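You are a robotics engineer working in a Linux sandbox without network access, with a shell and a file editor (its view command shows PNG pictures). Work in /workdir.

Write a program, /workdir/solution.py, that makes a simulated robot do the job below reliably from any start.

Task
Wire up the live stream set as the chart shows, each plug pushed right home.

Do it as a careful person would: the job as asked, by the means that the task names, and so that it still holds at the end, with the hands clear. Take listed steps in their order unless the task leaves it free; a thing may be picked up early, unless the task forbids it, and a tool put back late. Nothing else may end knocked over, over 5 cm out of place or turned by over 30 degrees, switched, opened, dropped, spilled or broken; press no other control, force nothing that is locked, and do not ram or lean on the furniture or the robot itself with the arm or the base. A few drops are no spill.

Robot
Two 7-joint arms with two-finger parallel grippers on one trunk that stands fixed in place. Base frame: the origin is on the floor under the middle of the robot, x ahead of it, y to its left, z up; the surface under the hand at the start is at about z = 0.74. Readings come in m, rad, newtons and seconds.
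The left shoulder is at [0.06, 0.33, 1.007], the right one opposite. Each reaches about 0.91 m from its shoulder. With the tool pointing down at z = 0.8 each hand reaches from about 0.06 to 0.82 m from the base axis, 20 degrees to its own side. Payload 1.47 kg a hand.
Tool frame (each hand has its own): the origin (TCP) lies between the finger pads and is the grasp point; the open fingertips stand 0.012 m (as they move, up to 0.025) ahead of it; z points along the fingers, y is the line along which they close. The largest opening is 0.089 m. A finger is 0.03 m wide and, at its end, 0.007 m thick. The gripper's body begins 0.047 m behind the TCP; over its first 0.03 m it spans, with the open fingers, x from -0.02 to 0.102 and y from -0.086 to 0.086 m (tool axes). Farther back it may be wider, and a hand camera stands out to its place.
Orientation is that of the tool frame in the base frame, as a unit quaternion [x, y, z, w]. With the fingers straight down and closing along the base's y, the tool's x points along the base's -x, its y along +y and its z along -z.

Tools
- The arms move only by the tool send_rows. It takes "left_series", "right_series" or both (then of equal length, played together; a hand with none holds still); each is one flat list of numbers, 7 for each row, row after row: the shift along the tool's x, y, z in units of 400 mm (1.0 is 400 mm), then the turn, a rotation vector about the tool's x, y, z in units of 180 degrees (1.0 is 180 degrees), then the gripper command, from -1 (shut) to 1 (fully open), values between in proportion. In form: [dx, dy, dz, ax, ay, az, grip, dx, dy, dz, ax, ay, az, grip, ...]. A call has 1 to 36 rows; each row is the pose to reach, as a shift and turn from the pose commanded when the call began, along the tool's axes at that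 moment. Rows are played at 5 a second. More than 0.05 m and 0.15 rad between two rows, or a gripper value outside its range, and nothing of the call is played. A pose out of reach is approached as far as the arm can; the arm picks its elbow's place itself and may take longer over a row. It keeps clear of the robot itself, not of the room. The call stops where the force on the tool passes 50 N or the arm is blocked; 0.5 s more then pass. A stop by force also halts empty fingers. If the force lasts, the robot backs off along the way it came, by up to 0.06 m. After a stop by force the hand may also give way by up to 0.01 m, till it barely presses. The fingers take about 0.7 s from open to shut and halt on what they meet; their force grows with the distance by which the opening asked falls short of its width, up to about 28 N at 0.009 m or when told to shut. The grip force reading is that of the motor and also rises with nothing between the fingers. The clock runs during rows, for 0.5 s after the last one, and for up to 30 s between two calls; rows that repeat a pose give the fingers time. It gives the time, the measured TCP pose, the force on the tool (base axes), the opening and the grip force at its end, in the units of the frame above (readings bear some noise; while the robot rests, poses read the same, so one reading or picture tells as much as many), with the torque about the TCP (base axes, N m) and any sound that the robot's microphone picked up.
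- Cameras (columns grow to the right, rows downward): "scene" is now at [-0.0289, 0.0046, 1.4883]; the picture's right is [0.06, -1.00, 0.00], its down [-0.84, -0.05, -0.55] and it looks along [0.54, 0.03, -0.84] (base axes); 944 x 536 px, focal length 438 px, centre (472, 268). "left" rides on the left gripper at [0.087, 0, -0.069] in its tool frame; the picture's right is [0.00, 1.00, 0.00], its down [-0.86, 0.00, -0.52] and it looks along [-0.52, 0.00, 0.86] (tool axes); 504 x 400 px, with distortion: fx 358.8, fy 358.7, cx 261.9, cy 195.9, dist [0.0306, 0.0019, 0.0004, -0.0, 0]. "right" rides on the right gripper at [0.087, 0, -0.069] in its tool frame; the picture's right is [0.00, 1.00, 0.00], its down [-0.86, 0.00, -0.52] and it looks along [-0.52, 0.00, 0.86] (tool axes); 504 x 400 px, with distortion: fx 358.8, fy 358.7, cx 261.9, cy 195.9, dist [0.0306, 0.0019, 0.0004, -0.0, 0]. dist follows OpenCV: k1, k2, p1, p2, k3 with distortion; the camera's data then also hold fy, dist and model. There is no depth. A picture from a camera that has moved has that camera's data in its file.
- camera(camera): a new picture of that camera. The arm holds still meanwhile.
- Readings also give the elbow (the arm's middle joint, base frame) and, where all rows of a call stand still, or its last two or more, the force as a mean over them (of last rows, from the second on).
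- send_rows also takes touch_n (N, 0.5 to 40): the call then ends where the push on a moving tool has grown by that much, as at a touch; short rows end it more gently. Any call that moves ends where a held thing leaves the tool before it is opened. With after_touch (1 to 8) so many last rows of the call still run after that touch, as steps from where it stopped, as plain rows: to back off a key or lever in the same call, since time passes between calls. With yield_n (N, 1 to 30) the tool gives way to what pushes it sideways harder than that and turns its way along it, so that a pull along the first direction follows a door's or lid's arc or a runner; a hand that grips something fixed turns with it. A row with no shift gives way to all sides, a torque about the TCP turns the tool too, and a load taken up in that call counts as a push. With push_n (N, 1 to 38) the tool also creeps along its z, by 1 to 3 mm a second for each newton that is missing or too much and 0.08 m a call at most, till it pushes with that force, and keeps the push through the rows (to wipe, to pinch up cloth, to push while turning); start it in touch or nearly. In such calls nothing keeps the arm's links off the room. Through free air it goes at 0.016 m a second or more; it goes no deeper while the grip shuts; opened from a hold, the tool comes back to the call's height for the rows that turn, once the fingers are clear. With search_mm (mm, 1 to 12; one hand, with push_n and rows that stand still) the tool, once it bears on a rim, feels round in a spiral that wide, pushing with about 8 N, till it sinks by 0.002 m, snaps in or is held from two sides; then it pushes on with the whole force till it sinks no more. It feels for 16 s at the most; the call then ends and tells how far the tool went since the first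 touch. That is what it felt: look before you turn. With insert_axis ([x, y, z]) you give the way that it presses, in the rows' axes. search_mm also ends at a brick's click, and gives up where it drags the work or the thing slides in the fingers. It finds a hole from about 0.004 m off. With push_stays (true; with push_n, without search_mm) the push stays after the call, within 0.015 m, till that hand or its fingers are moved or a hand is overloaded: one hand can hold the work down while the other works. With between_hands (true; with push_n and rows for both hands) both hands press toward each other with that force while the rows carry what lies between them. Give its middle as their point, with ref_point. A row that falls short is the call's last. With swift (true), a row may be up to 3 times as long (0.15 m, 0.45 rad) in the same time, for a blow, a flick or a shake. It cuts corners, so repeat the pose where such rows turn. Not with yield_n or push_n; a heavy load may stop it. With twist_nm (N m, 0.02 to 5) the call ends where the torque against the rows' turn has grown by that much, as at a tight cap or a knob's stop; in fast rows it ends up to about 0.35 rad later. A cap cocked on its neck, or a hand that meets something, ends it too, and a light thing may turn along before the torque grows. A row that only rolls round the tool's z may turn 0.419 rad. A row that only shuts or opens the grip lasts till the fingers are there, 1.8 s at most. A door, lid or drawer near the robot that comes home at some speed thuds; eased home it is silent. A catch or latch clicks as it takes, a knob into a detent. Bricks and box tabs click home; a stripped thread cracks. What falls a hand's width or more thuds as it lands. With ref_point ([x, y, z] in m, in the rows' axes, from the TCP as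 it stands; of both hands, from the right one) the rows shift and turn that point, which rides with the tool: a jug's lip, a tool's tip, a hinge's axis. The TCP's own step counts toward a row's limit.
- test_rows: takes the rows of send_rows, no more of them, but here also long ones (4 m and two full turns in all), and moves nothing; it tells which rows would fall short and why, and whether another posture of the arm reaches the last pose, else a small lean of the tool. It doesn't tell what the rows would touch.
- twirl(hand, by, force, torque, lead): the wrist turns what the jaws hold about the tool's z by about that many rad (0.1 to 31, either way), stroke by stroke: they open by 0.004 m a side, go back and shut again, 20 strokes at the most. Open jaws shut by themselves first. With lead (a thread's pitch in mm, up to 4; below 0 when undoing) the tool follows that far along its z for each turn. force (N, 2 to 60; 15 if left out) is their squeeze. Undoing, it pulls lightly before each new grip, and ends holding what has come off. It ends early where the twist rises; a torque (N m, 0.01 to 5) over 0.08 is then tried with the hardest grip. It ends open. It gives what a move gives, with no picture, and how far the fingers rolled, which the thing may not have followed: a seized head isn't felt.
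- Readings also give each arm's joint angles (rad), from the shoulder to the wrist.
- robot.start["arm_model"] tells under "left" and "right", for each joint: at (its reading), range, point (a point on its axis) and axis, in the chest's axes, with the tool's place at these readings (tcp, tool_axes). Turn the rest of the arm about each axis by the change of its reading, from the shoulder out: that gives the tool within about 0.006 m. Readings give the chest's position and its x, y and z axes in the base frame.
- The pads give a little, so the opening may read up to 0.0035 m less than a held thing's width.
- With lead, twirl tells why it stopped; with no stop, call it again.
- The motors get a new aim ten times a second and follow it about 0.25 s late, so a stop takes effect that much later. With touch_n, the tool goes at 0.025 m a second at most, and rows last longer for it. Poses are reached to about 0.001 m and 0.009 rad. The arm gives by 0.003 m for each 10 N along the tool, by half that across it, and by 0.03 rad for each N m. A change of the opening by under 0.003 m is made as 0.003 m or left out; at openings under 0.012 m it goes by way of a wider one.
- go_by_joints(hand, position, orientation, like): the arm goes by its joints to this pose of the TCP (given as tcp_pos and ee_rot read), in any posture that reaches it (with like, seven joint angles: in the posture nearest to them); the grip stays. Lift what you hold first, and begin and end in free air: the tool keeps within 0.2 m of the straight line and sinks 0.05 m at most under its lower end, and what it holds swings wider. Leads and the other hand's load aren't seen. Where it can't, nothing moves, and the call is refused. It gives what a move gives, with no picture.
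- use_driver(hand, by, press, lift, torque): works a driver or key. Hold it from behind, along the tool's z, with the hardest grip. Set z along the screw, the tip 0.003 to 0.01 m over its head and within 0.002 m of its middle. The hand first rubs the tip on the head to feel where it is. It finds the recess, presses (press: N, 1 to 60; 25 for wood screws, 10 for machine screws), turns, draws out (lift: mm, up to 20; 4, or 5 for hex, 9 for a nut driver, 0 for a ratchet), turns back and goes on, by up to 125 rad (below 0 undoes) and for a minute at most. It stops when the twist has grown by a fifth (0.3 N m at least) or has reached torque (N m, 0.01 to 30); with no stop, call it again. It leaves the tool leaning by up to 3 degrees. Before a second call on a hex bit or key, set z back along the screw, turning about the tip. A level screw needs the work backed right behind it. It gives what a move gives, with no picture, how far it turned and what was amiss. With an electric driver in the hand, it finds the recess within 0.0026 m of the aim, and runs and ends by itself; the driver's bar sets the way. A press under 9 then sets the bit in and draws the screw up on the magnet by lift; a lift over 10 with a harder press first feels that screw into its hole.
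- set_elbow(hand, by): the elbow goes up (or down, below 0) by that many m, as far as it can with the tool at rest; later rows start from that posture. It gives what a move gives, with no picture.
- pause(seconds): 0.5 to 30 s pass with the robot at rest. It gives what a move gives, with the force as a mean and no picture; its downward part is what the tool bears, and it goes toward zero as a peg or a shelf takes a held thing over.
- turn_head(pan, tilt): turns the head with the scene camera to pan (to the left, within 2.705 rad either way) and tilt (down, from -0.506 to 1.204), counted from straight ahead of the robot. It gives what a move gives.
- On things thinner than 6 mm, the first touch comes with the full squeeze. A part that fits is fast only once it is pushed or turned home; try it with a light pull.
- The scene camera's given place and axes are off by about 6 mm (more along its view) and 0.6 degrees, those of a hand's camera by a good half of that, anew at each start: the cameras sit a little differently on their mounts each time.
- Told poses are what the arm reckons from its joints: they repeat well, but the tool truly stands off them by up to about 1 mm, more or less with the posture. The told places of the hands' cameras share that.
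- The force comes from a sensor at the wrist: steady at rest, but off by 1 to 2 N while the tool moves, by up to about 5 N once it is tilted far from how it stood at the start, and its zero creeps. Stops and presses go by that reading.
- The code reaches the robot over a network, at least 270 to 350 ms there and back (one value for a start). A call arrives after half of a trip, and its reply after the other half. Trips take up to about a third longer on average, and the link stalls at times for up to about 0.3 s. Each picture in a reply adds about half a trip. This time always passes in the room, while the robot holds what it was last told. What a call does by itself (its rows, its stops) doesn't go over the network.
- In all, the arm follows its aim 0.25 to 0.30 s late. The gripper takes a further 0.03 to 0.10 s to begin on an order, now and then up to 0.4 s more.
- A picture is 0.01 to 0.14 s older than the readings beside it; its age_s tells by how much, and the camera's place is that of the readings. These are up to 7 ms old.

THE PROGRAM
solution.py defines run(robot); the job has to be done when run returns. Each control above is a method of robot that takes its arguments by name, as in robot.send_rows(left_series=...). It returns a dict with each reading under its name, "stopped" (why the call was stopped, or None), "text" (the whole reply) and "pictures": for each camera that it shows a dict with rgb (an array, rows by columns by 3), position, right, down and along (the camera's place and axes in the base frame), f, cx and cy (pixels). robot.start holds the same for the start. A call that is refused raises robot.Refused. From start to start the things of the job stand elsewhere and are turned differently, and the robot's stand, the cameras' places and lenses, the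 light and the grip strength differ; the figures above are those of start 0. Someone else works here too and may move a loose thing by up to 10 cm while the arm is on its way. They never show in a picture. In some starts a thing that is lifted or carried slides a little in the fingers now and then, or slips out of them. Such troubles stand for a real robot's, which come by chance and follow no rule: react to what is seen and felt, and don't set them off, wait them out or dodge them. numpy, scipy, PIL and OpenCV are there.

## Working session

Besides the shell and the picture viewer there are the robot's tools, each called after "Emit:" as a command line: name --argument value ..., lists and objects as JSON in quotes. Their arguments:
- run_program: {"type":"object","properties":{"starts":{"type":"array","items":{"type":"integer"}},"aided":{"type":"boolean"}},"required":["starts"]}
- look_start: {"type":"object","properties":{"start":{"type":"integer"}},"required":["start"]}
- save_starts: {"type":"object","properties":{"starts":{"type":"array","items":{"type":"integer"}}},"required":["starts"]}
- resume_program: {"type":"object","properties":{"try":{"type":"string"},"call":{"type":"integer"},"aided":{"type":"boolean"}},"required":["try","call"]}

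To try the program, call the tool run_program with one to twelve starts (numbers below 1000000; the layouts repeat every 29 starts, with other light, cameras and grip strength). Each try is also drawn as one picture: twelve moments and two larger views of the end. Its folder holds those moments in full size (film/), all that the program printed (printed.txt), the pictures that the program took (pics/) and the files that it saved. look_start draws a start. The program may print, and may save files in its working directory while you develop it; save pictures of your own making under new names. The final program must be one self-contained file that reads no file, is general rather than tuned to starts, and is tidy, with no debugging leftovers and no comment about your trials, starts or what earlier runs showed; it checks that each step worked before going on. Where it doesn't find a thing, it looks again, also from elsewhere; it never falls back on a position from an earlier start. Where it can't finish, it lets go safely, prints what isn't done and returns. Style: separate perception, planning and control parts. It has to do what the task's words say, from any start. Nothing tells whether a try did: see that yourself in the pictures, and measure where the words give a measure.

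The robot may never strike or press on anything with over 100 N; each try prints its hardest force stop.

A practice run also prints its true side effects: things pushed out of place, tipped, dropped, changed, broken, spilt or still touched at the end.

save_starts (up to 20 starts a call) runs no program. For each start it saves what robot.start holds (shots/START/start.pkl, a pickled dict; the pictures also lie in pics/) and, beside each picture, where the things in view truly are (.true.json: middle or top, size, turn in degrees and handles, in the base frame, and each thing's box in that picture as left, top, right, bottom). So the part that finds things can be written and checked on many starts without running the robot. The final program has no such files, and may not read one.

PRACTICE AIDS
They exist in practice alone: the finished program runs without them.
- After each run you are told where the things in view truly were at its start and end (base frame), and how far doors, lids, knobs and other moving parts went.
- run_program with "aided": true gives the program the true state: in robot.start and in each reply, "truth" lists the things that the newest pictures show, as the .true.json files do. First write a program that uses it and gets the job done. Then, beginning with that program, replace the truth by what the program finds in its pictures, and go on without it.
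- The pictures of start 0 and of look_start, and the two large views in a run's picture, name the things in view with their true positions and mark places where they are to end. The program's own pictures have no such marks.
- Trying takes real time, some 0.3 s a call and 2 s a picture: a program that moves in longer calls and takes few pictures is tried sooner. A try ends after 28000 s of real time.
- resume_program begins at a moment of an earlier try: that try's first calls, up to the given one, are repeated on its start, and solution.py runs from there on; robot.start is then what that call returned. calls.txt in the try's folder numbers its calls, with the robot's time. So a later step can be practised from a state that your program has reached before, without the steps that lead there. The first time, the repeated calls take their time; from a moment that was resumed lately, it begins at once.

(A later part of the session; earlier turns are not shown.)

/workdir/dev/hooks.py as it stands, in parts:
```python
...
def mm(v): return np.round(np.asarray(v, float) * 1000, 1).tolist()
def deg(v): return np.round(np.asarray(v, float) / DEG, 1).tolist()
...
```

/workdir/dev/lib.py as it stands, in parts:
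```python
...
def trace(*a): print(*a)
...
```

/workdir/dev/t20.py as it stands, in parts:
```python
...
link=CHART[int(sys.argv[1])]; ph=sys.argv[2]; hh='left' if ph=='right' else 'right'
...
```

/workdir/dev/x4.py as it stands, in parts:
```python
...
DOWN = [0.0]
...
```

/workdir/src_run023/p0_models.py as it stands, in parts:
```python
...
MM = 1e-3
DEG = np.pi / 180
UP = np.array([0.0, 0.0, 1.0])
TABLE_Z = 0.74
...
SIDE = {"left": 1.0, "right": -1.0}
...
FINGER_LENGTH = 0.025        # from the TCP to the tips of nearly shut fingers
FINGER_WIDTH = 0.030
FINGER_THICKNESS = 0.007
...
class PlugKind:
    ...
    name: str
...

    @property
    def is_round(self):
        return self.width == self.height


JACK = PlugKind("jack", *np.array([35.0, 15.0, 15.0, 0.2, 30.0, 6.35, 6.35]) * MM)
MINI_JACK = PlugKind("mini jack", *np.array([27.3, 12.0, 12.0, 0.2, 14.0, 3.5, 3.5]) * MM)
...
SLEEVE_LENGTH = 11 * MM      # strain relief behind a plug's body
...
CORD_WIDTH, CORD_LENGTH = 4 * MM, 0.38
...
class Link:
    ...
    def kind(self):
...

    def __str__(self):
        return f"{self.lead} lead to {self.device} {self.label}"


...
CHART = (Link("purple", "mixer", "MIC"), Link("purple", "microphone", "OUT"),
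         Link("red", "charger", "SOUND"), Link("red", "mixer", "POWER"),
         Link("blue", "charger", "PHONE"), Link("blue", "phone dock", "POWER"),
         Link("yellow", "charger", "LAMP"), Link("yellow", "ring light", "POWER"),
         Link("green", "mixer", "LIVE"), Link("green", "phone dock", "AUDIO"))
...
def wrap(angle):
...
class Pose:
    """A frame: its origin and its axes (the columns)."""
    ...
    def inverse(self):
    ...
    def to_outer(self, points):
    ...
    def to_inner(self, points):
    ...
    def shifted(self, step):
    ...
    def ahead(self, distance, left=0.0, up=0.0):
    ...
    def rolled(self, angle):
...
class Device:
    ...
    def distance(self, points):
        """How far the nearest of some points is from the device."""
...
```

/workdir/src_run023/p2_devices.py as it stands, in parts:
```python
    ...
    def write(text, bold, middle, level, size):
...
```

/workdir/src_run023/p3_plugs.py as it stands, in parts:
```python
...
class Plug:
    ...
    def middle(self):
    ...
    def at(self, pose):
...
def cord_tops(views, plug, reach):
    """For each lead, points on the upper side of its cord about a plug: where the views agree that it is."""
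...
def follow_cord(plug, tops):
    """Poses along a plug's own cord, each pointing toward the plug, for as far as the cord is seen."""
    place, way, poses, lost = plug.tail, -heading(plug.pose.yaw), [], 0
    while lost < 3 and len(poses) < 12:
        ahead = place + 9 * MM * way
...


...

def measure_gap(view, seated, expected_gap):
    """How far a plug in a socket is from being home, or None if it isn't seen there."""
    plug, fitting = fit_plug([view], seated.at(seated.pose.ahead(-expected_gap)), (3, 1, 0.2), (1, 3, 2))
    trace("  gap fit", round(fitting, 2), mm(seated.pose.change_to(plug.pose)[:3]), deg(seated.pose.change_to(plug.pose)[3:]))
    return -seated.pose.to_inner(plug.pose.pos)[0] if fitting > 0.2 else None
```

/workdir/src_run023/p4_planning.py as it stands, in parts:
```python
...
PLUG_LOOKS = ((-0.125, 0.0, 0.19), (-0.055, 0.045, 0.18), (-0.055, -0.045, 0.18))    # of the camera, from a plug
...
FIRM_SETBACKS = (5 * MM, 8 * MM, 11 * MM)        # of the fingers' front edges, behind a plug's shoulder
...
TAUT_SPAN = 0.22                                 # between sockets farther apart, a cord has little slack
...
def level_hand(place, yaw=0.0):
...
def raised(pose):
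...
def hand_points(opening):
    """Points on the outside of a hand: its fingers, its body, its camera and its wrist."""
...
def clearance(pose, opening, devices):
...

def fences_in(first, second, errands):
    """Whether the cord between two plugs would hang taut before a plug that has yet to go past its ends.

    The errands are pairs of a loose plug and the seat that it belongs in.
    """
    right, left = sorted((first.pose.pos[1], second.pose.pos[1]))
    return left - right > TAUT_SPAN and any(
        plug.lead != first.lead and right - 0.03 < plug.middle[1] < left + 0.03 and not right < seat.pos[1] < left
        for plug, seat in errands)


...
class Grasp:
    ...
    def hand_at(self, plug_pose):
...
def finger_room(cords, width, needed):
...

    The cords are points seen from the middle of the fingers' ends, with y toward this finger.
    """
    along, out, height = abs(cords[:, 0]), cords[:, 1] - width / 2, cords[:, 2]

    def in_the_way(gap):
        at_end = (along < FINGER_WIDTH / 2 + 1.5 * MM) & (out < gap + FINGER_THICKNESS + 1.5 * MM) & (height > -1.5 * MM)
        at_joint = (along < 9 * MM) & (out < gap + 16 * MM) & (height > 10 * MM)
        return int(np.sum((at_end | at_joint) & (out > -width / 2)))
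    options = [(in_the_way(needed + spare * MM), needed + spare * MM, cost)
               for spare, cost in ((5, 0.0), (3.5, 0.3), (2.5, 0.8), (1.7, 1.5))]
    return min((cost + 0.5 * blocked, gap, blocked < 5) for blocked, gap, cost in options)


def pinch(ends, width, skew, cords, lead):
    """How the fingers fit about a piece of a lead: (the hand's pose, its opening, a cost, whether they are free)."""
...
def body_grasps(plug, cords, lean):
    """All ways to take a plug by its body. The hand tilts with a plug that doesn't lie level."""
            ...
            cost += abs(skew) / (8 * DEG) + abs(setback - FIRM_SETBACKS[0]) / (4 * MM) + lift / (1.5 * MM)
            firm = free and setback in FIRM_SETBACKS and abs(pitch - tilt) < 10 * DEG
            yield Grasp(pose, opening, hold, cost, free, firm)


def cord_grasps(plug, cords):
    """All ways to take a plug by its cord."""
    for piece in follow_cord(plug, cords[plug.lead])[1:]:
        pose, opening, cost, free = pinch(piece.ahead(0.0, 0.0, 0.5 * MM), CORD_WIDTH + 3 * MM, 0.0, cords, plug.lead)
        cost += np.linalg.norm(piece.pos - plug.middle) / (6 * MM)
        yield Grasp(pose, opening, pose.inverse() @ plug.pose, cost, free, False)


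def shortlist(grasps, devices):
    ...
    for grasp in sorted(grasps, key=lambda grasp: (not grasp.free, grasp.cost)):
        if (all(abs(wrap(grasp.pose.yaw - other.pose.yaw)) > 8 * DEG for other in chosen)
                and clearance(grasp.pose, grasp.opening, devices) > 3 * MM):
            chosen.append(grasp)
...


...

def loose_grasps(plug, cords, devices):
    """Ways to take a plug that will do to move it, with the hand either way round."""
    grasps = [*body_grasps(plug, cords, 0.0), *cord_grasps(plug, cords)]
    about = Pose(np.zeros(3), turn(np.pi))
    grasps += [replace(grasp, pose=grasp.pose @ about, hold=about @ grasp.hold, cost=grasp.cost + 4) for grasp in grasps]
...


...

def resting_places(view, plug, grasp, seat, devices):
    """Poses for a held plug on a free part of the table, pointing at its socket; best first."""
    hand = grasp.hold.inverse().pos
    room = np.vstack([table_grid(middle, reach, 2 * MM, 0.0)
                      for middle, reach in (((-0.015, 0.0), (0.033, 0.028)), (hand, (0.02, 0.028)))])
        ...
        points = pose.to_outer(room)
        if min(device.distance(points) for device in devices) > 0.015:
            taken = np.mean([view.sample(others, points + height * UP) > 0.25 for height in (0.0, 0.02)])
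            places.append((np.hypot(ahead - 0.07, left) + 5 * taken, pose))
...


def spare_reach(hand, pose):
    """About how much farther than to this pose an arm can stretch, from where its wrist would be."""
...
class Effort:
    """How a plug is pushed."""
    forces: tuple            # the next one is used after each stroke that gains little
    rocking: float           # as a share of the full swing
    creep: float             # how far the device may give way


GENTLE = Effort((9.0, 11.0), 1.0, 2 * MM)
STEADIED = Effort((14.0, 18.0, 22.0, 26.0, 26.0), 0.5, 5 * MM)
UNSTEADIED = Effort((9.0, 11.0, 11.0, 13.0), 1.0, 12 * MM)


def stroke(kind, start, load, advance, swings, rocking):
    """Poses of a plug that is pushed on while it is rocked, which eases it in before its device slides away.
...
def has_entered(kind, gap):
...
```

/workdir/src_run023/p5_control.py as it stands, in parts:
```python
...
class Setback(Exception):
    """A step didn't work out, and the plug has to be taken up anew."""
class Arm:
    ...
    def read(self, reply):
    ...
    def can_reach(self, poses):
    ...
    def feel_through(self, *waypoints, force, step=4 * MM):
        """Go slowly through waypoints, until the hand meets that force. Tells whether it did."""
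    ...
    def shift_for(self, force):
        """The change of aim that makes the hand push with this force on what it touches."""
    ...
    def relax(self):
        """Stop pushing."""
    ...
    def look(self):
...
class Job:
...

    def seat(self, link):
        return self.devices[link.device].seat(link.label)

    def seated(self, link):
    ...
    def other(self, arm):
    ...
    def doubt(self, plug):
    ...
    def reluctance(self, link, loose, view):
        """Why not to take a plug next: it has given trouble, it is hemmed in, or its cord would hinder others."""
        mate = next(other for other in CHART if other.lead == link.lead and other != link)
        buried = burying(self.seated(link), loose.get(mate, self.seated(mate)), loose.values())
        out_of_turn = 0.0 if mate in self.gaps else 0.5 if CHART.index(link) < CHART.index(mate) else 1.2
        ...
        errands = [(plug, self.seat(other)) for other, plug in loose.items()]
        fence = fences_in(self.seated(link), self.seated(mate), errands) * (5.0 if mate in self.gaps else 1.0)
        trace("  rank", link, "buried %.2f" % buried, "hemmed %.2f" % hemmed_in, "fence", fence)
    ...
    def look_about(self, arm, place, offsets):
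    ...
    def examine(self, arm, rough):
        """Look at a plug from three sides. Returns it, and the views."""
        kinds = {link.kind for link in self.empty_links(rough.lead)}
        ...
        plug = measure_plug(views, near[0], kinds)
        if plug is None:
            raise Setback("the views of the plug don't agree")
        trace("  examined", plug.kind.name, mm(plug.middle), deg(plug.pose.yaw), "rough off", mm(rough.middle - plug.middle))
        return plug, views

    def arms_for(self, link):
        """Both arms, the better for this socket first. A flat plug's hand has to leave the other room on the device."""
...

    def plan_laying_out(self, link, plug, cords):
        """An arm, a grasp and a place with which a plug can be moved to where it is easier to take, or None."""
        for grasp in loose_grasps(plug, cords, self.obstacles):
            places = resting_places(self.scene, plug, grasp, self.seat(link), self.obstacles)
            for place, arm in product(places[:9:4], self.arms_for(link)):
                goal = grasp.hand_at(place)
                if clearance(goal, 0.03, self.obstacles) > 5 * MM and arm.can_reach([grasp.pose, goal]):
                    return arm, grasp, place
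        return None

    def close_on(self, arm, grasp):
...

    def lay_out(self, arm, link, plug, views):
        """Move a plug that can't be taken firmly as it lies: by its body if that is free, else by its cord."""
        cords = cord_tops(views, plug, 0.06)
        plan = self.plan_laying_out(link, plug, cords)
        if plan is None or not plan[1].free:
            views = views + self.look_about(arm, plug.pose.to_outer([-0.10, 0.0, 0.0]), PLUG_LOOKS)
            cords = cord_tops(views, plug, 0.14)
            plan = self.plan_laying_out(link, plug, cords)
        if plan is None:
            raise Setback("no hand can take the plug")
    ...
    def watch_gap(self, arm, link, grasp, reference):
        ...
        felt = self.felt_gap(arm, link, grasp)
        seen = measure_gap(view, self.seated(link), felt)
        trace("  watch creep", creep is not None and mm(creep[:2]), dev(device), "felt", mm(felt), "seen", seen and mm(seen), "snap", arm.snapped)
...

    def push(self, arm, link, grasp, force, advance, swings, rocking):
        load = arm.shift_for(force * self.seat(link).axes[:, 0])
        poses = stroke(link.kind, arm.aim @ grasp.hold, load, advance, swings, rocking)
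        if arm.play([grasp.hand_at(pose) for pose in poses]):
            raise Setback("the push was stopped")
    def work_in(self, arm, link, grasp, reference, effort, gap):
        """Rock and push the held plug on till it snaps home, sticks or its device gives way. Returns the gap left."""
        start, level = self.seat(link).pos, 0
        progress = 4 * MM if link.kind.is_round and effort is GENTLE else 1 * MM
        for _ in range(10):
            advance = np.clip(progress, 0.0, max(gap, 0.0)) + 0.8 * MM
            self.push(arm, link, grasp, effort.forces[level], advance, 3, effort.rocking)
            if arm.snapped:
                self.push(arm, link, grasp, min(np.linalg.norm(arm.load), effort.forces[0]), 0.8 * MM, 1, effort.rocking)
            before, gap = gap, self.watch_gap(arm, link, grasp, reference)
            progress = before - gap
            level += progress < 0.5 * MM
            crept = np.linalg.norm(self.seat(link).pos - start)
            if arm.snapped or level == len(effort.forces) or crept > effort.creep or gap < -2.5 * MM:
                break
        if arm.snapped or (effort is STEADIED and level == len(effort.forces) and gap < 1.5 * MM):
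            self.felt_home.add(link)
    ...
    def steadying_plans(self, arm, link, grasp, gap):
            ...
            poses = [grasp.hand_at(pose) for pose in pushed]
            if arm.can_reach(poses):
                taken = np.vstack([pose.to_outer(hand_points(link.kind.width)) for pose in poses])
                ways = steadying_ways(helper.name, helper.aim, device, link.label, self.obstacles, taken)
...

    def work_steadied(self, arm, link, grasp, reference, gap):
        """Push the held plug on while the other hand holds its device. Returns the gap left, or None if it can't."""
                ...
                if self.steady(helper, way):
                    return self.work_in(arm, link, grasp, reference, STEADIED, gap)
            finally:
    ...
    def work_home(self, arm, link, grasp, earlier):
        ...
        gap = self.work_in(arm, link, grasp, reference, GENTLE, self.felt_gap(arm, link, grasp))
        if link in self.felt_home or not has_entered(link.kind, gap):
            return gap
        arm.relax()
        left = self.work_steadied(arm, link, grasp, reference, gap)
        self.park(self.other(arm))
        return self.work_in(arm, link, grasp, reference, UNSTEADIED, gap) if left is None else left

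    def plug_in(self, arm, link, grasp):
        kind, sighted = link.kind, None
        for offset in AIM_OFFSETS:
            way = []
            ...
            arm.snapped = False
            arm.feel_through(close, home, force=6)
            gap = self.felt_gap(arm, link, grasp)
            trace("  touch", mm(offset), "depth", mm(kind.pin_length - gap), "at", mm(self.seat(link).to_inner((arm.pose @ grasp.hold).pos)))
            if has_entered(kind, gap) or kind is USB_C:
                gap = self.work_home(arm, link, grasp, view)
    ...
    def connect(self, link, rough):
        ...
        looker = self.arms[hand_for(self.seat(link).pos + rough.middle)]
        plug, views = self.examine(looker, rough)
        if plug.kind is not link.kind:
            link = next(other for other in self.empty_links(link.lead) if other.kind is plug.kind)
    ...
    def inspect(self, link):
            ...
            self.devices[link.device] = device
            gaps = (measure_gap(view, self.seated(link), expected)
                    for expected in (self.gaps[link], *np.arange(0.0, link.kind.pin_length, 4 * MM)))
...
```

```bash
cd /workdir; python3 - <<'E'
def edit(path, *pairs):
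    s=open(path).read()
    for a,b in pairs:
        assert s.count(a)==1,(s.count(a),a)
        s=s.replace(a,b)
    open(path,'w').write(s)

edit('src/p4_planning.py',
('''def fences_in(first, second, errands):
    """Whether the cord between two plugs would hang taut before a plug that has yet to go past its ends.

    The errands are pairs of a loose plug and the seat that it belongs in.
    """
    right, left = sorted((first.pose.pos[1], second.pose.pos[1]))
    return left - right > TAUT_SPAN and any(
        plug.lead != first.lead and right - 0.03 < plug.middle[1] < left + 0.03 and not right < seat.pos[1] < left
        for plug, seat in errands)
''','''def fencing(first, second, errands):
    """How badly the cord between two plugs would hinder others by hanging taut across them, from 0 to 1.

    The errands are pairs of a loose plug and the seat that it belongs in. It is worst for one that has to get out.
    """
    right, left = sorted((first.pose.pos[1], second.pose.pos[1]))
    fenced = [0.5 if right < seat.pos[1] < left else 1.0 for plug, seat in errands
              if plug.lead != first.lead and right - 0.03 < plug.middle[1] < left + 0.03]
    return max(fenced, default=0.0) if left - right > TAUT_SPAN else 0.0
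'''),
('''    The cords are points seen from the middle of the fingers' ends, with y toward this finger.
    """
    along, out, height = abs(cords[:, 0]), cords[:, 1] - width / 2, cords[:, 2]

    def in_the_way(gap):
        at_end = (along < FINGER_WIDTH / 2 + 1.5 * MM) & (out < gap + FINGER_THICKNESS + 1.5 * MM) & (height > -1.5 * MM)
        at_joint = (along < 9 * MM) & (out < gap + 16 * MM) & (height > 10 * MM)
        return int(np.sum((at_end | at_joint) & (out > -width / 2)))
    options = [(in_the_way(needed + spare * MM), needed + spare * MM, cost)
               for spare, cost in ((5, 0.0), (3.5, 0.3), (2.5, 0.8), (1.7, 1.5))]
    return min((cost + 0.5 * blocked, gap, blocked < 5) for blocked, gap, cost in options)
''','''    The cords are points seen from the middle of the fingers' ends, with y toward this finger. A lead that is off
    the table is held by a socket, and pressing on it would lever its plug out: the cost of that is infinite.
    """
    along, out, height = abs(cords[:, 0]), cords[:, 1] - width / 2, cords[:, 2]
    options = []
    for spare, cost in ((5 * MM, 0.0), (3.5 * MM, 0.3), (2.5 * MM, 0.8), (1.7 * MM, 1.5)):
        gap = needed + spare
        at_end = (along < FINGER_WIDTH / 2 + 1.5 * MM) & (out < gap + FINGER_THICKNESS + 1.5 * MM)
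        at_joint = (along < 9 * MM) & (out < gap + 16 * MM) & (height > 10 * MM)
        blocking = height[(at_end | at_joint) & (out > -width / 2) & (height > -1.5 * MM)]
        harmful = np.sum(blocking > 16 * MM) >= 5
        options.append((np.inf if harmful else cost + 0.5 * len(blocking), gap, len(blocking) < 5))
    return min(options)
'''),
('''            firm = free and setback in FIRM_SETBACKS and abs(pitch - tilt) < 10 * DEG
''','''            held = min(depth / np.tan(lean + 0.01) if plug.kind.is_round else np.inf, FINGER_WIDTH / 2)
            held += min(plug.kind.length - behind, FINGER_WIDTH / 2)
            firm = free and setback in FIRM_SETBACKS and abs(pitch - tilt) < 10 * DEG and held > 9 * MM
'''),
('''    """All ways to take a plug by its cord."""
    for piece in follow_cord(plug, cords[plug.lead])[1:]:
        pose, opening, cost, free = pinch(piece.ahead(0.0, 0.0, 0.5 * MM), CORD_WIDTH + 3 * MM, 0.0, cords, plug.lead)
        cost += np.linalg.norm(piece.pos - plug.middle) / (6 * MM)
        yield Grasp(pose, opening, pose.inverse() @ plug.pose, cost, free, False)
''','''    """All ways to take a plug by its cord, which is reckoned to pull straight."""
    pieces = follow_cord(plug, cords[plug.lead])
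    steps = np.diff([pose.pos[:2] for pose in (plug.pose, *pieces)], axis=0)
    for piece, behind in list(zip(pieces, np.cumsum(np.linalg.norm(steps, axis=1))))[1:]:
        pose, opening, cost, free = pinch(piece.ahead(0.0, 0.0, 0.5 * MM), CORD_WIDTH + 3 * MM, 0.0, cords, plug.lead)
        hold = level_hand([behind, 0.0, plug.kind.height / 2 - FINGER_LENGTH])
        yield Grasp(pose, opening, hold, cost + (behind - plug.kind.length / 2) / (6 * MM), free, False)
'''),
('''        if (all(abs(wrap(grasp.pose.yaw - other.pose.yaw)) > 8 * DEG for other in chosen)
''','''        if (grasp.cost < np.inf and all(abs(wrap(grasp.pose.yaw - other.pose.yaw)) > 8 * DEG for other in chosen)
'''),
('''def loose_grasps(plug, cords, devices):
    """Ways to take a plug that will do to move it, with the hand either way round."""
    grasps = [*body_grasps(plug, cords, 0.0), *cord_grasps(plug, cords)]
''','''def loose_grasps(plug, cords, devices, by_cord):
    """Ways to take a plug that will do to move it, with the hand either way round."""
    grasps = [*cord_grasps(plug, cords), *(() if by_cord else body_grasps(plug, cords, 0.0))]
'''),
('''def resting_places(view, plug, grasp, seat, devices):
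    """Poses for a held plug on a free part of the table, pointing at its socket; best first."""
    hand = grasp.hold.inverse().pos
''','''def resting_places(view, plug, grasp, seat, devices, anchor=None):
    """Poses for a held plug on a free part of the table, pointing at its socket; best first.

    The anchor is the lead's other plug, if that sits in a socket and mustn't be tugged at.
    """
    hand = grasp.hold.inverse().pos
    tether = CORD_LENGTH - 0.02 - max(abs(hand[0]) - plug.kind.length - SLEEVE_LENGTH, 0.0)
'''),
('''        if min(device.distance(points) for device in devices) > 0.015:
''','''        slack = anchor is None or np.linalg.norm(raised(grasp.hand_at(pose)).pos - anchor.tail) < tether
        if slack and min(device.distance(points) for device in devices) > 0.015:
'''),
('''def spare_reach(hand, pose):''','''def over_table(pose):
    """A hand's pose at the height where its fingers just clear the table, also once they have opened a little."""
    return pose.shifted((TABLE_Z + 3 * MM - pose.to_outer(hand_points(0.02))[:, 2].min()) * UP)


def spare_reach(hand, pose):'''),
('''    rocking: float           # as a share of the full swing
    creep: float             # how far the device may give way


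GENTLE = Effort((9.0, 11.0), 1.0, 2 * MM)
STEADIED = Effort((14.0, 18.0, 22.0, 26.0, 26.0), 0.5, 5 * MM)
UNSTEADIED = Effort((9.0, 11.0, 11.0, 13.0), 1.0, 12 * MM)
''','''    bearing: float           # a downward force on the plug, with which its device clings better to the table
    rocking: float           # as a share of the full swing
    creep: float             # how far the device may give way


GENTLE = Effort((9.0, 11.0), 0.0, 1.0, 0.8 * MM)
BEARING_DOWN = Effort((11.0, 14.0, 17.0, 20.0), 12.0, 1.0, 3 * MM)
STEADIED = Effort((14.0, 18.0, 22.0, 26.0, 26.0), 0.0, 0.5, 5 * MM)
UNSTEADIED = Effort((11.0, 14.0, 17.0), 12.0, 1.0, 8 * MM)
'''),
)

edit('src/p3_plugs.py',
("while lost < 3 and len(poses) < 12:","while lost < 4 and len(poses) < 20:"),
('''def measure_gap(view, seated, expected_gap):
    """How far a plug in a socket is from being home, or None if it isn't seen there."""''',
'''def measure_gap(view, seated, expected_gap, least_fitting):
    """How far a plug in a socket is from being home, or None if too little of its outline is seen there."""'''),
("return -seated.pose.to_inner(plug.pose.pos)[0] if fitting > 0.2 else None","return -seated.pose.to_inner(plug.pose.pos)[0] if fitting > least_fitting else None"),
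)

edit('src/p5_control.py',
("fence = fences_in(self.seated(link)","fence = fencing(self.seated(link)"),
('''        """Look at a plug from three sides. Returns it, and the views."""''','''        """Look at a plug from three sides. Returns the views, the plug, and whether they agree on how it lies."""'''),
('''        if plug is None:
            raise Setback("the views of the plug don't agree")
        trace("  examined", plug.kind.name, mm(plug.middle), deg(plug.pose.yaw), "rough off", mm(rough.middle - plug.middle))
        return plug, views
''','''        trace("  examined", plug and (plug.kind.name, mm(plug.middle), deg(plug.pose.yaw), "rough off", mm(rough.middle - plug.middle)))
        return views, plug or near[0], plug is not None
'''),
('''    def plan_laying_out(self, link, plug, cords):
        """An arm, a grasp and a place with which a plug can be moved to where it is easier to take, or None."""
        for grasp in loose_grasps(plug, cords, self.obstacles):
            places = resting_places(self.scene, plug, grasp, self.seat(link), self.obstacles)
            for place, arm in product(places[:9:4], self.arms_for(link)):
                goal = grasp.hand_at(place)
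                if clearance(goal, 0.03, self.obstacles) > 5 * MM and arm.can_reach([grasp.pose, goal]):
                    return arm, grasp, place
        return None
''','''    def plan_laying_out(self, link, plug, cords, unclear):
        """An arm, a grasp and a place with which a plug can be moved to where it is easier to take, or None.

        If it is unclear how the plug lies, it is taken by its cord and set down aslant, to fall on a broad side.
        """
        anchor = self.seated(link.mate) if link.mate in self.gaps else None
        slant = 35 * DEG if unclear and not link.kind.is_round else 0.0
        for grasp in loose_grasps(plug, cords, self.obstacles, by_cord=unclear):
            places = resting_places(self.scene, plug, grasp, self.seat(link), self.obstacles, anchor)
            for place, arm in product(places[:9:4], self.arms_for(link)):
                place = place.rolled(-slant * SIDE[arm.name])
                goal = over_table(grasp.hand_at(place))
                if clearance(goal, 0.03, self.obstacles) > 5 * MM and arm.can_reach([grasp.pose, goal]):
                    return arm, grasp, place
        return None
'''),
('''        goal = grasp.hand_at(place)
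        goal = Pose(np.r_[goal.pos[:2], TABLE_Z + FINGER_LENGTH + 3 * MM], goal.axes)
''','''        goal = over_table(grasp.hand_at(place))
'''),
('''    def lay_out(self, arm, link, plug, views):
        """Move a plug that can't be taken firmly as it lies: by its body if that is free, else by its cord."""
        cords = cord_tops(views, plug, 0.06)
        plan = self.plan_laying_out(link, plug, cords)
        if plan is None or not plan[1].free:
            views = views + self.look_about(arm, plug.pose.to_outer([-0.10, 0.0, 0.0]), PLUG_LOOKS)
            cords = cord_tops(views, plug, 0.14)
            plan = self.plan_laying_out(link, plug, cords)
''','''    def lay_out(self, arm, link, plug, views, unclear):
        """Move a plug that can't be taken firmly as it lies: by its body if that is free, else by its cord."""
        cords = cord_tops(views, plug, 0.06)
        plan = self.plan_laying_out(link, plug, cords, unclear)
        if plan is None or not plan[1].free:
            views = views + self.look_about(arm, plug.pose.to_outer([-0.12, 0.0, 0.0]), PLUG_LOOKS)
            cords = cord_tops(views, plug, 0.2)
            plan = self.plan_laying_out(link, plug, cords, unclear)
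'''),
('''        mate = next(other for other in CHART if other.lead == link.lead and other != link)
''','''        mate = link.mate
'''),
("seen = measure_gap(view, self.seated(link), felt)","seen = measure_gap(view, self.seated(link), felt, 0.2)"),
("gaps = (measure_gap(view, self.seated(link), expected)","gaps = (measure_gap(view, self.seated(link), expected, 0.38)"),
('''    def push(self, arm, link, grasp, force, advance, swings, rocking):
        load = arm.shift_for(force * self.seat(link).axes[:, 0])
        poses = stroke(link.kind, arm.aim @ grasp.hold, load, advance, swings, rocking)
''','''    def push(self, arm, link, grasp, effort, force, advance, swings):
        bearing = effort.bearing * (0.75 if link.kind.is_round else 1.0)      # a round plug rolls up the pads
        load = arm.shift_for(force * self.seat(link).axes[:, 0] - bearing * UP)
        poses = stroke(link.kind, arm.aim @ grasp.hold, load, advance, swings, effort.rocking)
'''),
('''        """Rock and push the held plug on till it snaps home, sticks or its device gives way. Returns the gap left."""
        start, level = self.seat(link).pos, 0
''','''        """Rock and push the held plug on till it snaps home or sticks, or something gives way. Returns the gap left."""
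        start, height, level = self.seat(link).pos, arm.pose.pos[2], 0
'''),
('''            self.push(arm, link, grasp, effort.forces[level], advance, 3, effort.rocking)
            if arm.snapped:
                self.push(arm, link, grasp, min(np.linalg.norm(arm.load), effort.forces[0]), 0.8 * MM, 1, effort.rocking)
''','''            self.push(arm, link, grasp, effort, effort.forces[level], advance, 3)
            if arm.snapped:
                self.push(arm, link, grasp, effort, min(np.linalg.norm(arm.load), effort.forces[0]), 0.8 * MM, 1)
'''),
('''            crept = np.linalg.norm(self.seat(link).pos - start)
            if arm.snapped or level == len(effort.forces) or crept > effort.creep or gap < -2.5 * MM:
                break
''','''            gave_way = np.linalg.norm(self.seat(link).pos - start) > effort.creep or arm.pose.pos[2] < height - 3 * MM
            if arm.snapped or level == len(effort.forces) or gave_way or gap < -2.5 * MM:
                break
'''),
('''            if arm.can_reach(poses):
                taken''','''            room = min(clearance(pose, link.kind.width, self.neighbours(link)) for pose in poses)
            if (roll == 0 or room > 5 * MM) and arm.can_reach(poses):
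                taken'''),
('''    def work_steadied(self, arm, link, grasp, reference, gap):''','''    def work_steadied(self, arm, link, grasp, gap):'''),
('''                    return self.work_in(arm, link, grasp, reference, STEADIED, gap)''','''                    return self.work_in(arm, link, grasp, (arm.look(), self.devices[link.device]), STEADIED, gap)'''),
('''        if link in self.felt_home or not has_entered(link.kind, gap):
            return gap
        arm.relax()
        left = self.work_steadied(arm, link, grasp, reference, gap)
''','''        if link in self.felt_home or not has_entered(link.kind, gap):
            return gap
        trace("  DOWN")
        gap = self.work_in(arm, link, grasp, reference, BEARING_DOWN, gap)
        if link in self.felt_home:
            return gap
        arm.relax()
        grasp = replace(grasp, hold=arm.pose.inverse() @ self.seat(link).ahead(-gap))
        left = self.work_steadied(arm, link, grasp, gap)
'''),
('''            arm.feel_through(close, home, force=6)
''','''            arm.feel_through(close, home, force=6)
            if abs(arm.opening - kind.width) > 1.5 * MM:
                raise Setback("the plug has slipped")
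'''),
('''        plug, views = self.examine(looker, rough)
''','''        views, plug, measured = self.examine(looker, rough)
'''),
('''        cords = cord_tops(views, plug, 0.06)
        plan = self.plan_firm_grasp(link, plug, cords)
        if plan is None:
            self.lay_out(looker, link, plug, views)
''','''        cords, unclear = cord_tops(views, plug, 0.06), not measured or self.doubt(rough) % 3 == 2
        plan = None if unclear else self.plan_firm_grasp(link, plug, cords)
        if plan is None:
            self.lay_out(looker, link, plug, views, unclear)
'''),
('''    def seat(self, link):
        return self.devices''','''    def neighbours(self, link):
        return [device for name, device in self.devices.items() if name != link.device]

    def seat(self, link):
        return self.devices'''),
)
edit('src/p0_models.py',
('''    def __str__(self):''','''    @property
    def mate(self):
        """The link at the lead's other end."""
        return next(other for other in CHART if other.lead == self.lead and other != self)

    def __str__(self):'''))
E
cat dev/lib.py; python3 dev/build.py
```

```text
import glob,sys,pickle,time,json
sys.path.insert(0,'/workdir/dev')
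from mont import mont
for f in sorted(glob.glob('/workdir/src/p*.py'))+['/workdir/dev/hooks.py']: exec(compile(open(f).read(),f,'exec'))
np.set_printoptions(suppress=True,precision=4,linewidth=200)
def trace(*a): print(*a)
KINDS={k.name:k for k in (JACK,MINI_JACK,BARREL,USB_A,USB_C)}
def rd(r): return sorted(glob.glob(f'/workdir/runs/{int(r):03d}_*'))[0]
def lv(r,n):
    d=pickle.load(open(f'{rd(r)}/view_{n:03d}.pkl','rb'))
    pic=dict(rgb=cv2.imdecode(d['png'],1),f=d['focal'][0],fy=d['focal'][1],cx=d['centre'][0],cy=d['centre'][1],dist=d['dist'])
    v=View(pic,Pose(d['pos'],d['axes']),np.float32(150)); v.name=d['name']
    if d['hand'] is not None:
        v.hand=Pose(*d['hand']); v.opening=d['opening']; v.hide_fingers(v.hand@TOOL_IN_HAND,v.opening)
    return v
def show(v): return np.ascontiguousarray(np.clip(v.rgb[:,:,::-1]*200,0,255).astype(np.uint8))
2044 lines
```

```bash
cd /workdir; wc -l src/*.py; cat src/p0_models.py src/p1_camera.py
```

```text
  245 src/p0_models.py
  176 src/p1_camera.py
  286 src/p2_devices.py
  216 src/p3_plugs.py
  375 src/p4_planning.py
  716 src/p5_control.py
 2014 total
"""Wire up the live stream set as its chart shows, each plug pushed right home.

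The file has four parts: models (what the things look like), perception
(pictures in, poses out), planning (geometry only) and control (robot moves).
Lengths are in metres and angles in radians unless a name says otherwise.
"""
from collections import Counter
from contextlib import suppress
from dataclasses import dataclass, replace
from functools import cached_property, lru_cache
from itertools import islice, permutations, product

import cv2
import numpy as np
from PIL import Image, ImageDraw, ImageFont
from scipy.ndimage import map_coordinates
from scipy.optimize import least_squares
from scipy.spatial import KDTree
from scipy.spatial.transform import Rotation

# =============================================================================
# Models
# =============================================================================

MM = 1e-3
DEG = np.pi / 180
UP = np.array([0.0, 0.0, 1.0])
TABLE_Z = 0.74
HANDS = ("left", "right")
SIDE = {"left": 1.0, "right": -1.0}
SHOULDER = {hand: np.array([0.06, 0.33 * side, 1.007]) for hand, side in SIDE.items()}

MAX_OPENING = 0.089
FINGER_LENGTH = 0.025        # from the TCP to the tips of nearly shut fingers
FINGER_WIDTH = 0.030
FINGER_THICKNESS = 0.007
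FINGER_END = {0.089: 9.63 * MM, 0.040: 21.51 * MM, 0.015: 22.5 * MM}   # as seen, along tool z, by opening
# A finger and its linkage as boxes, in mm: across its width, out from its pad, back from its end.
FINGER_BOXES = (((-16, 16), (0, 7.5), (0, 40)), ((-8, 8), (0, 14.5), (11, 50)),
                ((-8, 9), (4, 23), (46, 60)), ((-8, 8), (6, 34), (60, 80)))


@dataclass(frozen=True)
class PlugKind:
    """A plug's shape. Its frame sits at the shoulder, x along the pin, z up."""
    name: str
    length: float
    width: float
    height: float
    rounding: float
    pin_length: float
    pin_width: float
    pin_height: float

    @property
    def is_round(self):
        return self.width == self.height


JACK = PlugKind("jack", *np.array([35.0, 15.0, 15.0, 0.2, 30.0, 6.35, 6.35]) * MM)
MINI_JACK = PlugKind("mini jack", *np.array([27.3, 12.0, 12.0, 0.2, 14.0, 3.5, 3.5]) * MM)
BARREL = PlugKind("barrel", *np.array([29.0, 13.0, 13.0, 0.2, 9.5, 5.5, 5.5]) * MM)
USB_A = PlugKind("USB-A", *np.array([31.6, 18.0, 10.2, 2.4, 8.0, 12.0, 4.5]) * MM)
USB_C = PlugKind("USB-C", *np.array([27.4, 14.0, 9.6, 2.3, 6.0, 8.3, 2.5]) * MM)
SLEEVE_LENGTH = 11 * MM      # strain relief behind a plug's body
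SLEEVE_RADII = (4.1 * MM, 2.9 * MM)
CORD_WIDTH, CORD_LENGTH = 4 * MM, 0.38
LEAD_COLOURS = {"purple": (0.71, 0.50, 1.0), "red": (1.0, 0.34, 0.31), "green": (0.45, 1.0, 0.63),
                "blue": (0.30, 0.54, 1.0), "yellow": (1.0, 0.84, 0.22)}


@dataclass(frozen=True)
class Socket:
    label: str
    kind: PlugKind
    offset: float            # to the right of the front's middle
    label_size: tuple        # width and height of its lettering, in mm


@dataclass(frozen=True)
class DeviceKind:
    name: str
    width: float
    depth: float
    fittings: tuple          # what stands on its base: from and to how far behind the front, width, height
    name_width_mm: float
    colour: tuple            # of the front, relative to the table top
    sockets: tuple

    def socket(self, label):
        return next(s for s in self.sockets if s.label == label)


DEVICES = {d.name: d for d in (
    DeviceKind("microphone", 0.100, 0.11, ((0.04, 0.11, 0.06, 0.25),), 72.6, (0.98, 0.77, 0.76), (
        Socket("OUT", JACK, 0.0, (26.7, 8.9)),)),
    DeviceKind("mixer", 0.185, 0.12, ((0.019, 0.044, 0.154, 0.07), (0.064, 0.082, 0.14, 0.082)),
               33.6, (0.25, 0.25, 0.26), (
        Socket("MIC", JACK, -66 * MM, (22.3, 9.1)),
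        Socket("EAR", MINI_JACK, -22 * MM, (26.0, 9.1)),
        Socket("POWER", USB_C, 22 * MM, (33.1, 6.7)),
        Socket("LIVE", MINI_JACK, 66 * MM, (27.5, 9.1)))),
    DeviceKind("charger", 0.145, 0.12, (), 53.4, (0.71, 0.72, 0.75), (
        Socket("SOUND", USB_A, -46 * MM, (34.6, 7.0)),
        Socket("PHONE", USB_A, 0.0, (33.8, 7.0)),
        Socket("LAMP", BARREL, 46 * MM, (33.7, 8.5)))),
    DeviceKind("phone dock", 0.110, 0.12, ((0.06, 0.12, 0.08, 0.21),), 72.3, (0.86, 0.84, 0.83), (
        Socket("AUDIO", MINI_JACK, -24 * MM, (34.7, 7.7)),
        Socket("POWER", USB_C, 24 * MM, (33.1, 6.7)))),
    DeviceKind("ring light", 0.110, 0.13, ((0.04, 0.13, 0.20, 0.38),), 61.1, (0.48, 0.71, 0.70), (
        Socket("POWER", BARREL, 0.0, (33.1, 6.7)),)),
)}
FRONT_BOTTOM, FRONT_TOP = 5.2 * MM, 65 * MM      # heights above the table
NAME_HEIGHT, SOCKET_HEIGHT, LABEL_HEIGHT = 12.6 * MM, 34 * MM, 53.8 * MM
PLATE_SIZE = (22.4 * MM, 17 * MM)
HOLE_MARGIN = 0.6 * MM


@dataclass(frozen=True)
class Link:
    """One end of a lead, and the socket that it belongs in."""
    lead: str
    device: str
    label: str

    @property
    def kind(self):
        return DEVICES[self.device].socket(self.label).kind

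    @property
    def mate(self):
        """The link at the lead's other end."""
        return next(other for other in CHART if other.lead == self.lead and other != self)

    def __str__(self):
        return f"{self.lead} lead to {self.device} {self.label}"


# The chart. Short spans and inner ends come first, so that the wiring stays out of the hands' way.
CHART = (Link("purple", "mixer", "MIC"), Link("purple", "microphone", "OUT"),
         Link("red", "charger", "SOUND"), Link("red", "mixer", "POWER"),
         Link("blue", "charger", "PHONE"), Link("blue", "phone dock", "POWER"),
         Link("yellow", "charger", "LAMP"), Link("yellow", "ring light", "POWER"),
         Link("green", "mixer", "LIVE"), Link("green", "phone dock", "AUDIO"))


def unit(vector):
    return vector / np.linalg.norm(vector, axis=-1, keepdims=True)


def wrap(angle):
    return (angle + np.pi) % (2 * np.pi) - np.pi


def heading(yaw):
    return np.array([np.cos(yaw), np.sin(yaw), 0.0])


def turn(yaw=0.0, pitch=0.0, roll=0.0):
    """Rotation matrix; a positive pitch dips the x axis."""
    return Rotation.from_euler("ZYX", [yaw, pitch, roll]).as_matrix()


def box_corners(*ranges):
    return np.stack(np.meshgrid(*ranges), axis=-1).reshape(-1, 3)


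def box_points(ranges, counts):
    """A grid of points that fills a box, with so many along each axis."""
    return box_corners(*(np.linspace(*ends, count) for ends, count in zip(ranges, counts)))


@dataclass(frozen=True, eq=False)
class Pose:
    """A frame: its origin and its axes (the columns)."""
    pos: np.ndarray
    axes: np.ndarray

    def __matmul__(self, other):
        return Pose(self.to_outer(other.pos), self.axes @ other.axes)

    def inverse(self):
        return Pose(-self.pos @ self.axes, self.axes.T)

    def to_outer(self, points):
        return self.pos + np.asarray(points) @ self.axes.T

    def to_inner(self, points):
        return (np.asarray(points) - self.pos) @ self.axes

    def shifted(self, step):
        return Pose(self.pos + step, self.axes)

    def ahead(self, distance, left=0.0, up=0.0):
        return Pose(self.to_outer([distance, left, up]), self.axes)

    def nudged(self, change):
        """Shifted and turned by six numbers along its own axes."""
        return self @ Pose(np.asarray(change[:3], float), Rotation.from_rotvec(change[3:]).as_matrix())

    def rolled(self, angle):
        return self.nudged([0.0, 0.0, 0.0, angle, 0.0, 0.0])

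    def change_to(self, other):
        """The six numbers that nudge this pose onto the other."""
        return np.r_[self.to_inner(other.pos), Rotation.from_matrix(self.axes.T @ other.axes).as_rotvec()]

    @property
    def yaw(self):
        return float(np.arctan2(self.axes[1, 0], self.axes[0, 0]))


@dataclass(frozen=True, eq=False)
class Device:
    """A device on the table: the middle of its front and the way into it."""
    kind: DeviceKind
    x: float
    y: float
    yaw: float

    def front_point(self, right, height):
        right, height = np.broadcast_arrays(right, height)
        return (np.array([self.x, self.y, TABLE_Z]) + right[..., None] * heading(self.yaw - np.pi / 2)
                + height[..., None] * UP)

    def seat(self, label):
        """The pose of a plug that is right home in this socket."""
        return Pose(self.front_point(self.kind.socket(label).offset, SOCKET_HEIGHT), turn(self.yaw))

    @cached_property
    def frame(self):
        return Pose(self.front_point(0.0, 0.0), turn(self.yaw))

    @cached_property
    def boxes(self):
        """The base and then its fittings, each as its lowest and highest corner in the device's frame."""
        parts = ((0.0, self.kind.depth, self.kind.width, FRONT_TOP), *self.kind.fittings)
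        return np.array([[(near, -width / 2, 0.0), (far, width / 2, height)] for near, far, width, height in parts])

    def distance(self, points):
        """How far the nearest of some points is from the device."""
        local = self.frame.to_inner(points)
        return min(np.linalg.norm(local - np.clip(local, low, high), axis=-1).min() for low, high in self.boxes)


# =============================================================================
# Perception: cameras
# =============================================================================

def told_camera_pose(picture):
    axes = np.array([picture["right"], picture["down"], picture["along"]], float).T
    return Pose(np.array(picture["position"], float), Rotation.from_matrix(axes).as_matrix())


def table_grid(middle, reach, step, z):
    """A level grid of points, its rows along x and its columns along y."""
    x, y = (middle[i] + np.arange(-int(reach[i] / step), int(reach[i] / step) + 1) * step for i in (0, 1))
    return np.stack(np.broadcast_arrays(x[:, None], y[None], z), axis=-1)


def table_white(picture):
    """The colour of the table top, from the strip in front of the devices."""
    view = View(picture, told_camera_pose(picture), np.float32(1.0))
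    strip = table_grid((0.46, 0.0), (0.07, 0.45), 4 * MM, TABLE_Z)
    colours = view.sample(view.rgb, strip)[view.sees(view.project(strip))]
    level = colours.mean(axis=1)
    return np.median(colours[level >= np.median(level)], axis=0)


class View:
    """A picture, in colours relative to the table top, with the lens and the pose of its camera."""

    def __init__(self, picture, pose, white):
        self.rgb = np.asarray(picture["rgb"], np.float32) / white
        self.grey = self.rgb.mean(axis=2)
        self.pose = pose
        self.focal = np.array([picture["f"], picture.get("fy", picture["f"])], float)
        self.centre = np.array([picture["cx"], picture["cy"]], float)
        self.distortion = np.array(picture.get("dist", np.zeros(5)), float)
        self.unhidden = np.ones(self.grey.shape, np.float32)

    @cached_property
    def tint(self):
        """For each lead, how much of its hue each pixel holds."""
        chroma = self.rgb - self.grey[..., None]
        strength = (chroma ** 2).sum(axis=2)
        tints = {}
        for lead, colour in LEAD_COLOURS.items():
            own = np.float32(colour / np.mean(colour) - 1)
            along = chroma @ unit(own)
            tints[lead] = np.maximum(along - np.sqrt(np.maximum(strength - along ** 2, 0)), 0) / np.linalg.norm(own)
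        return tints

    @cached_property
    def cover(self):
        """For each lead, the share of each pixel that it covers, whatever the shade."""
        return {lead: tint / (self.grey + np.float32(0.02)) for lead, tint in self.tint.items()}

    def any_lead(self, but=None):
        return np.max([cover for lead, cover in self.cover.items() if lead != but], axis=0)

    def hide(self, corners):
        """Mark what lies behind a convex shape as hidden."""
        pixels = np.clip(self.project(corners), -2000, 2000).round().astype(np.int32)
        cv2.fillConvexPoly(self.unhidden, cv2.convexHull(pixels), 0.0)

    def hide_device(self, device, margin):
        for low, high in device.boxes:
            self.hide(device.frame.to_outer(box_corners(*zip(low - margin, high + margin))))

    def hide_fingers(self, tool, opening):
        end = np.interp(-opening, -np.array(list(FINGER_END)), list(FINGER_END.values()))
        for box in FINGER_BOXES:
            for side in (1, -1):
                self.hide(tool.to_outer(box_corners(*box) * MM * [1, side, -1] + [0, side * opening / 2, end]))

    def project(self, points, pose=None):
        local = (pose or self.pose).to_inner(points)
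        depth = np.maximum(local[..., 2], 1e-3)
        x, y = local[..., 0] / depth, local[..., 1] / depth
        k1, k2, p1, p2, k3 = self.distortion
        r2 = x * x + y * y
        gain = 1 + r2 * (k1 + r2 * (k2 + r2 * k3))
        bent = np.stack([x * gain + 2 * p1 * x * y + p2 * (r2 + 2 * x * x),
                         y * gain + 2 * p2 * x * y + p1 * (r2 + 2 * y * y)], axis=-1)
        return bent * self.focal + self.centre

    def sees(self, pixels, margin=2):
        rows, columns = self.grey.shape
        return np.all((pixels >= margin) & (pixels < [columns - margin, rows - margin]), axis=-1)

    def sample(self, image, points):
        """The image's values at a grid of points in space."""
        pixels = np.clip(self.project(points), -9, 9999).astype(np.float32)
        return cv2.remap(image, pixels, None, cv2.INTER_LINEAR)

    def at_height(self, point, z):
        """Where the sight line through a point meets the level z."""
        ray = point - self.pose.pos
        return self.pose.pos + ray * (z - self.pose.pos[2]) / ray[..., 2:]


def read_pixels(image, pixels):
    return map_coordinates(image, [pixels[..., 1], pixels[..., 0]], order=1, mode="nearest")


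def find_edges(image, pixels, normals, reach):
    """Along each normal, the place where the image rises most, and by how much per pixel."""
    steps = np.arange(-reach, reach + 0.01, 0.5)
    profiles = read_pixels(image, pixels[:, None] + steps[:, None] * normals[:, None])
    slopes = profiles[:, 2:] - profiles[:, :-2]
    rise = slopes.max(axis=1)
    peak = steps[1:-1][slopes.argmax(axis=1)]
    weights = np.maximum(slopes - 0.5 * rise[:, None], 1e-9) * (abs(steps[1:-1] - peak[:, None]) <= 1.5)
    offset = weights @ steps[1:-1] / weights.sum(axis=1)
    return pixels + offset[:, None] * normals, rise


def finger_edges(opening):
    """Points on the fingers' straight outlines in the tool frame, and points just further along them."""
    end = FINGER_END[min(FINGER_END, key=lambda known: abs(known - opening))]
    edges = (((-11, 0.26, -1.42), (11, 0.26, -1.42), 8),        # mm: x, out from the pad, back from the end
             ((-15.24, 0.26, 26), (-15.24, 0.26, 4), 8),
             ((15.55, 3, 0), (15.55, 5.5, 0), 4),
             ((15.55, 7.02, 3), (15.55, 7.02, 11), 6),
             ((7.48, 14.01, 12), (7.48, 14.01, 23), 6))
    points = np.vstack([np.linspace(a, b, count) for a, b, count in edges])
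    along = np.vstack([np.tile(unit(np.subtract(b, a)), (count, 1)) for a, b, count in edges])

    def both_fingers(side_step):
        mirrored = [(points + side * side_step * along) * MM * [1, side, -1] + [0, side * opening / 2, end]
                    for side in (1, -1)]
        return np.vstack(mirrored)
    return both_fingers(0.0), both_fingers(0.5)


def calibrate_mount(shots, told_mount):
    """The true pose of a hand camera in the tool frame, from the outlines of the fingers.

    shots holds (picture, opening) pairs. Returns None if the outlines aren't seen clearly.
    """
    scenes = []
    for picture, opening in shots:
        view = View(picture, told_mount, np.float32(1.0))
        points, further = finger_edges(opening)
        tangent = unit(view.project(further) - view.project(points))
        image = cv2.GaussianBlur(view.grey, (0, 0), 0.7)
        scenes.append((view, image, points, tangent[:, ::-1] * [1, -1]))

    grid = np.arange(-14, 14.1, 1.0) * MM
    shifts = np.stack(np.meshgrid(grid, grid, grid), axis=-1).reshape(-1, 3)
    contrast = np.zeros(len(shifts))
    for view, image, points, outward in scenes:
        pixels = view.project(points - shifts[:, None])
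        levels = np.log(image + 8)
        step = read_pixels(levels, pixels + 3 * outward) - read_pixels(levels, pixels - 3 * outward)
        contrast += np.clip(step, -0.5, 0.9).sum(axis=1)
    change = np.r_[shifts[contrast.argmax()] @ told_mount.axes, 0, 0, 0]

    spread = np.r_[[5 * MM] * 3, [0.3 * DEG] * 3]
    for reach in (6, 4, 3):
        found = [find_edges(image, view.project(points, told_mount.nudged(change)), outward, reach)
                 for view, image, points, outward in scenes]

        def misses(trial):
            pose = told_mount.nudged(trial)
            return np.concatenate([((view.project(points, pose) - edges) * outward).sum(axis=1)[rise > 8]
                                   for (view, _, points, outward), (edges, rise) in zip(scenes, found)])
        change = robust_fit(misses, change, spread, noise=0.35)
    fitting = np.sum(abs(misses(change)) < 0.8) / sum(len(scene[2]) for scene in scenes)
    return told_mount.nudged(change) if fitting > 0.7 else None


def robust_fit(misses, start, spread, noise, expected=0.0):
    """Least squares that discounts outliers and draws the unknowns toward what is expected."""
    def terms(trial):
        scaled = misses(trial) / noise
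        return np.r_[np.sign(scaled) * np.sqrt(2 * np.log1p(scaled ** 2 / 2)), (trial - expected) / spread]
    return least_squares(terms, start, x_scale=spread, max_nfev=40).x
```

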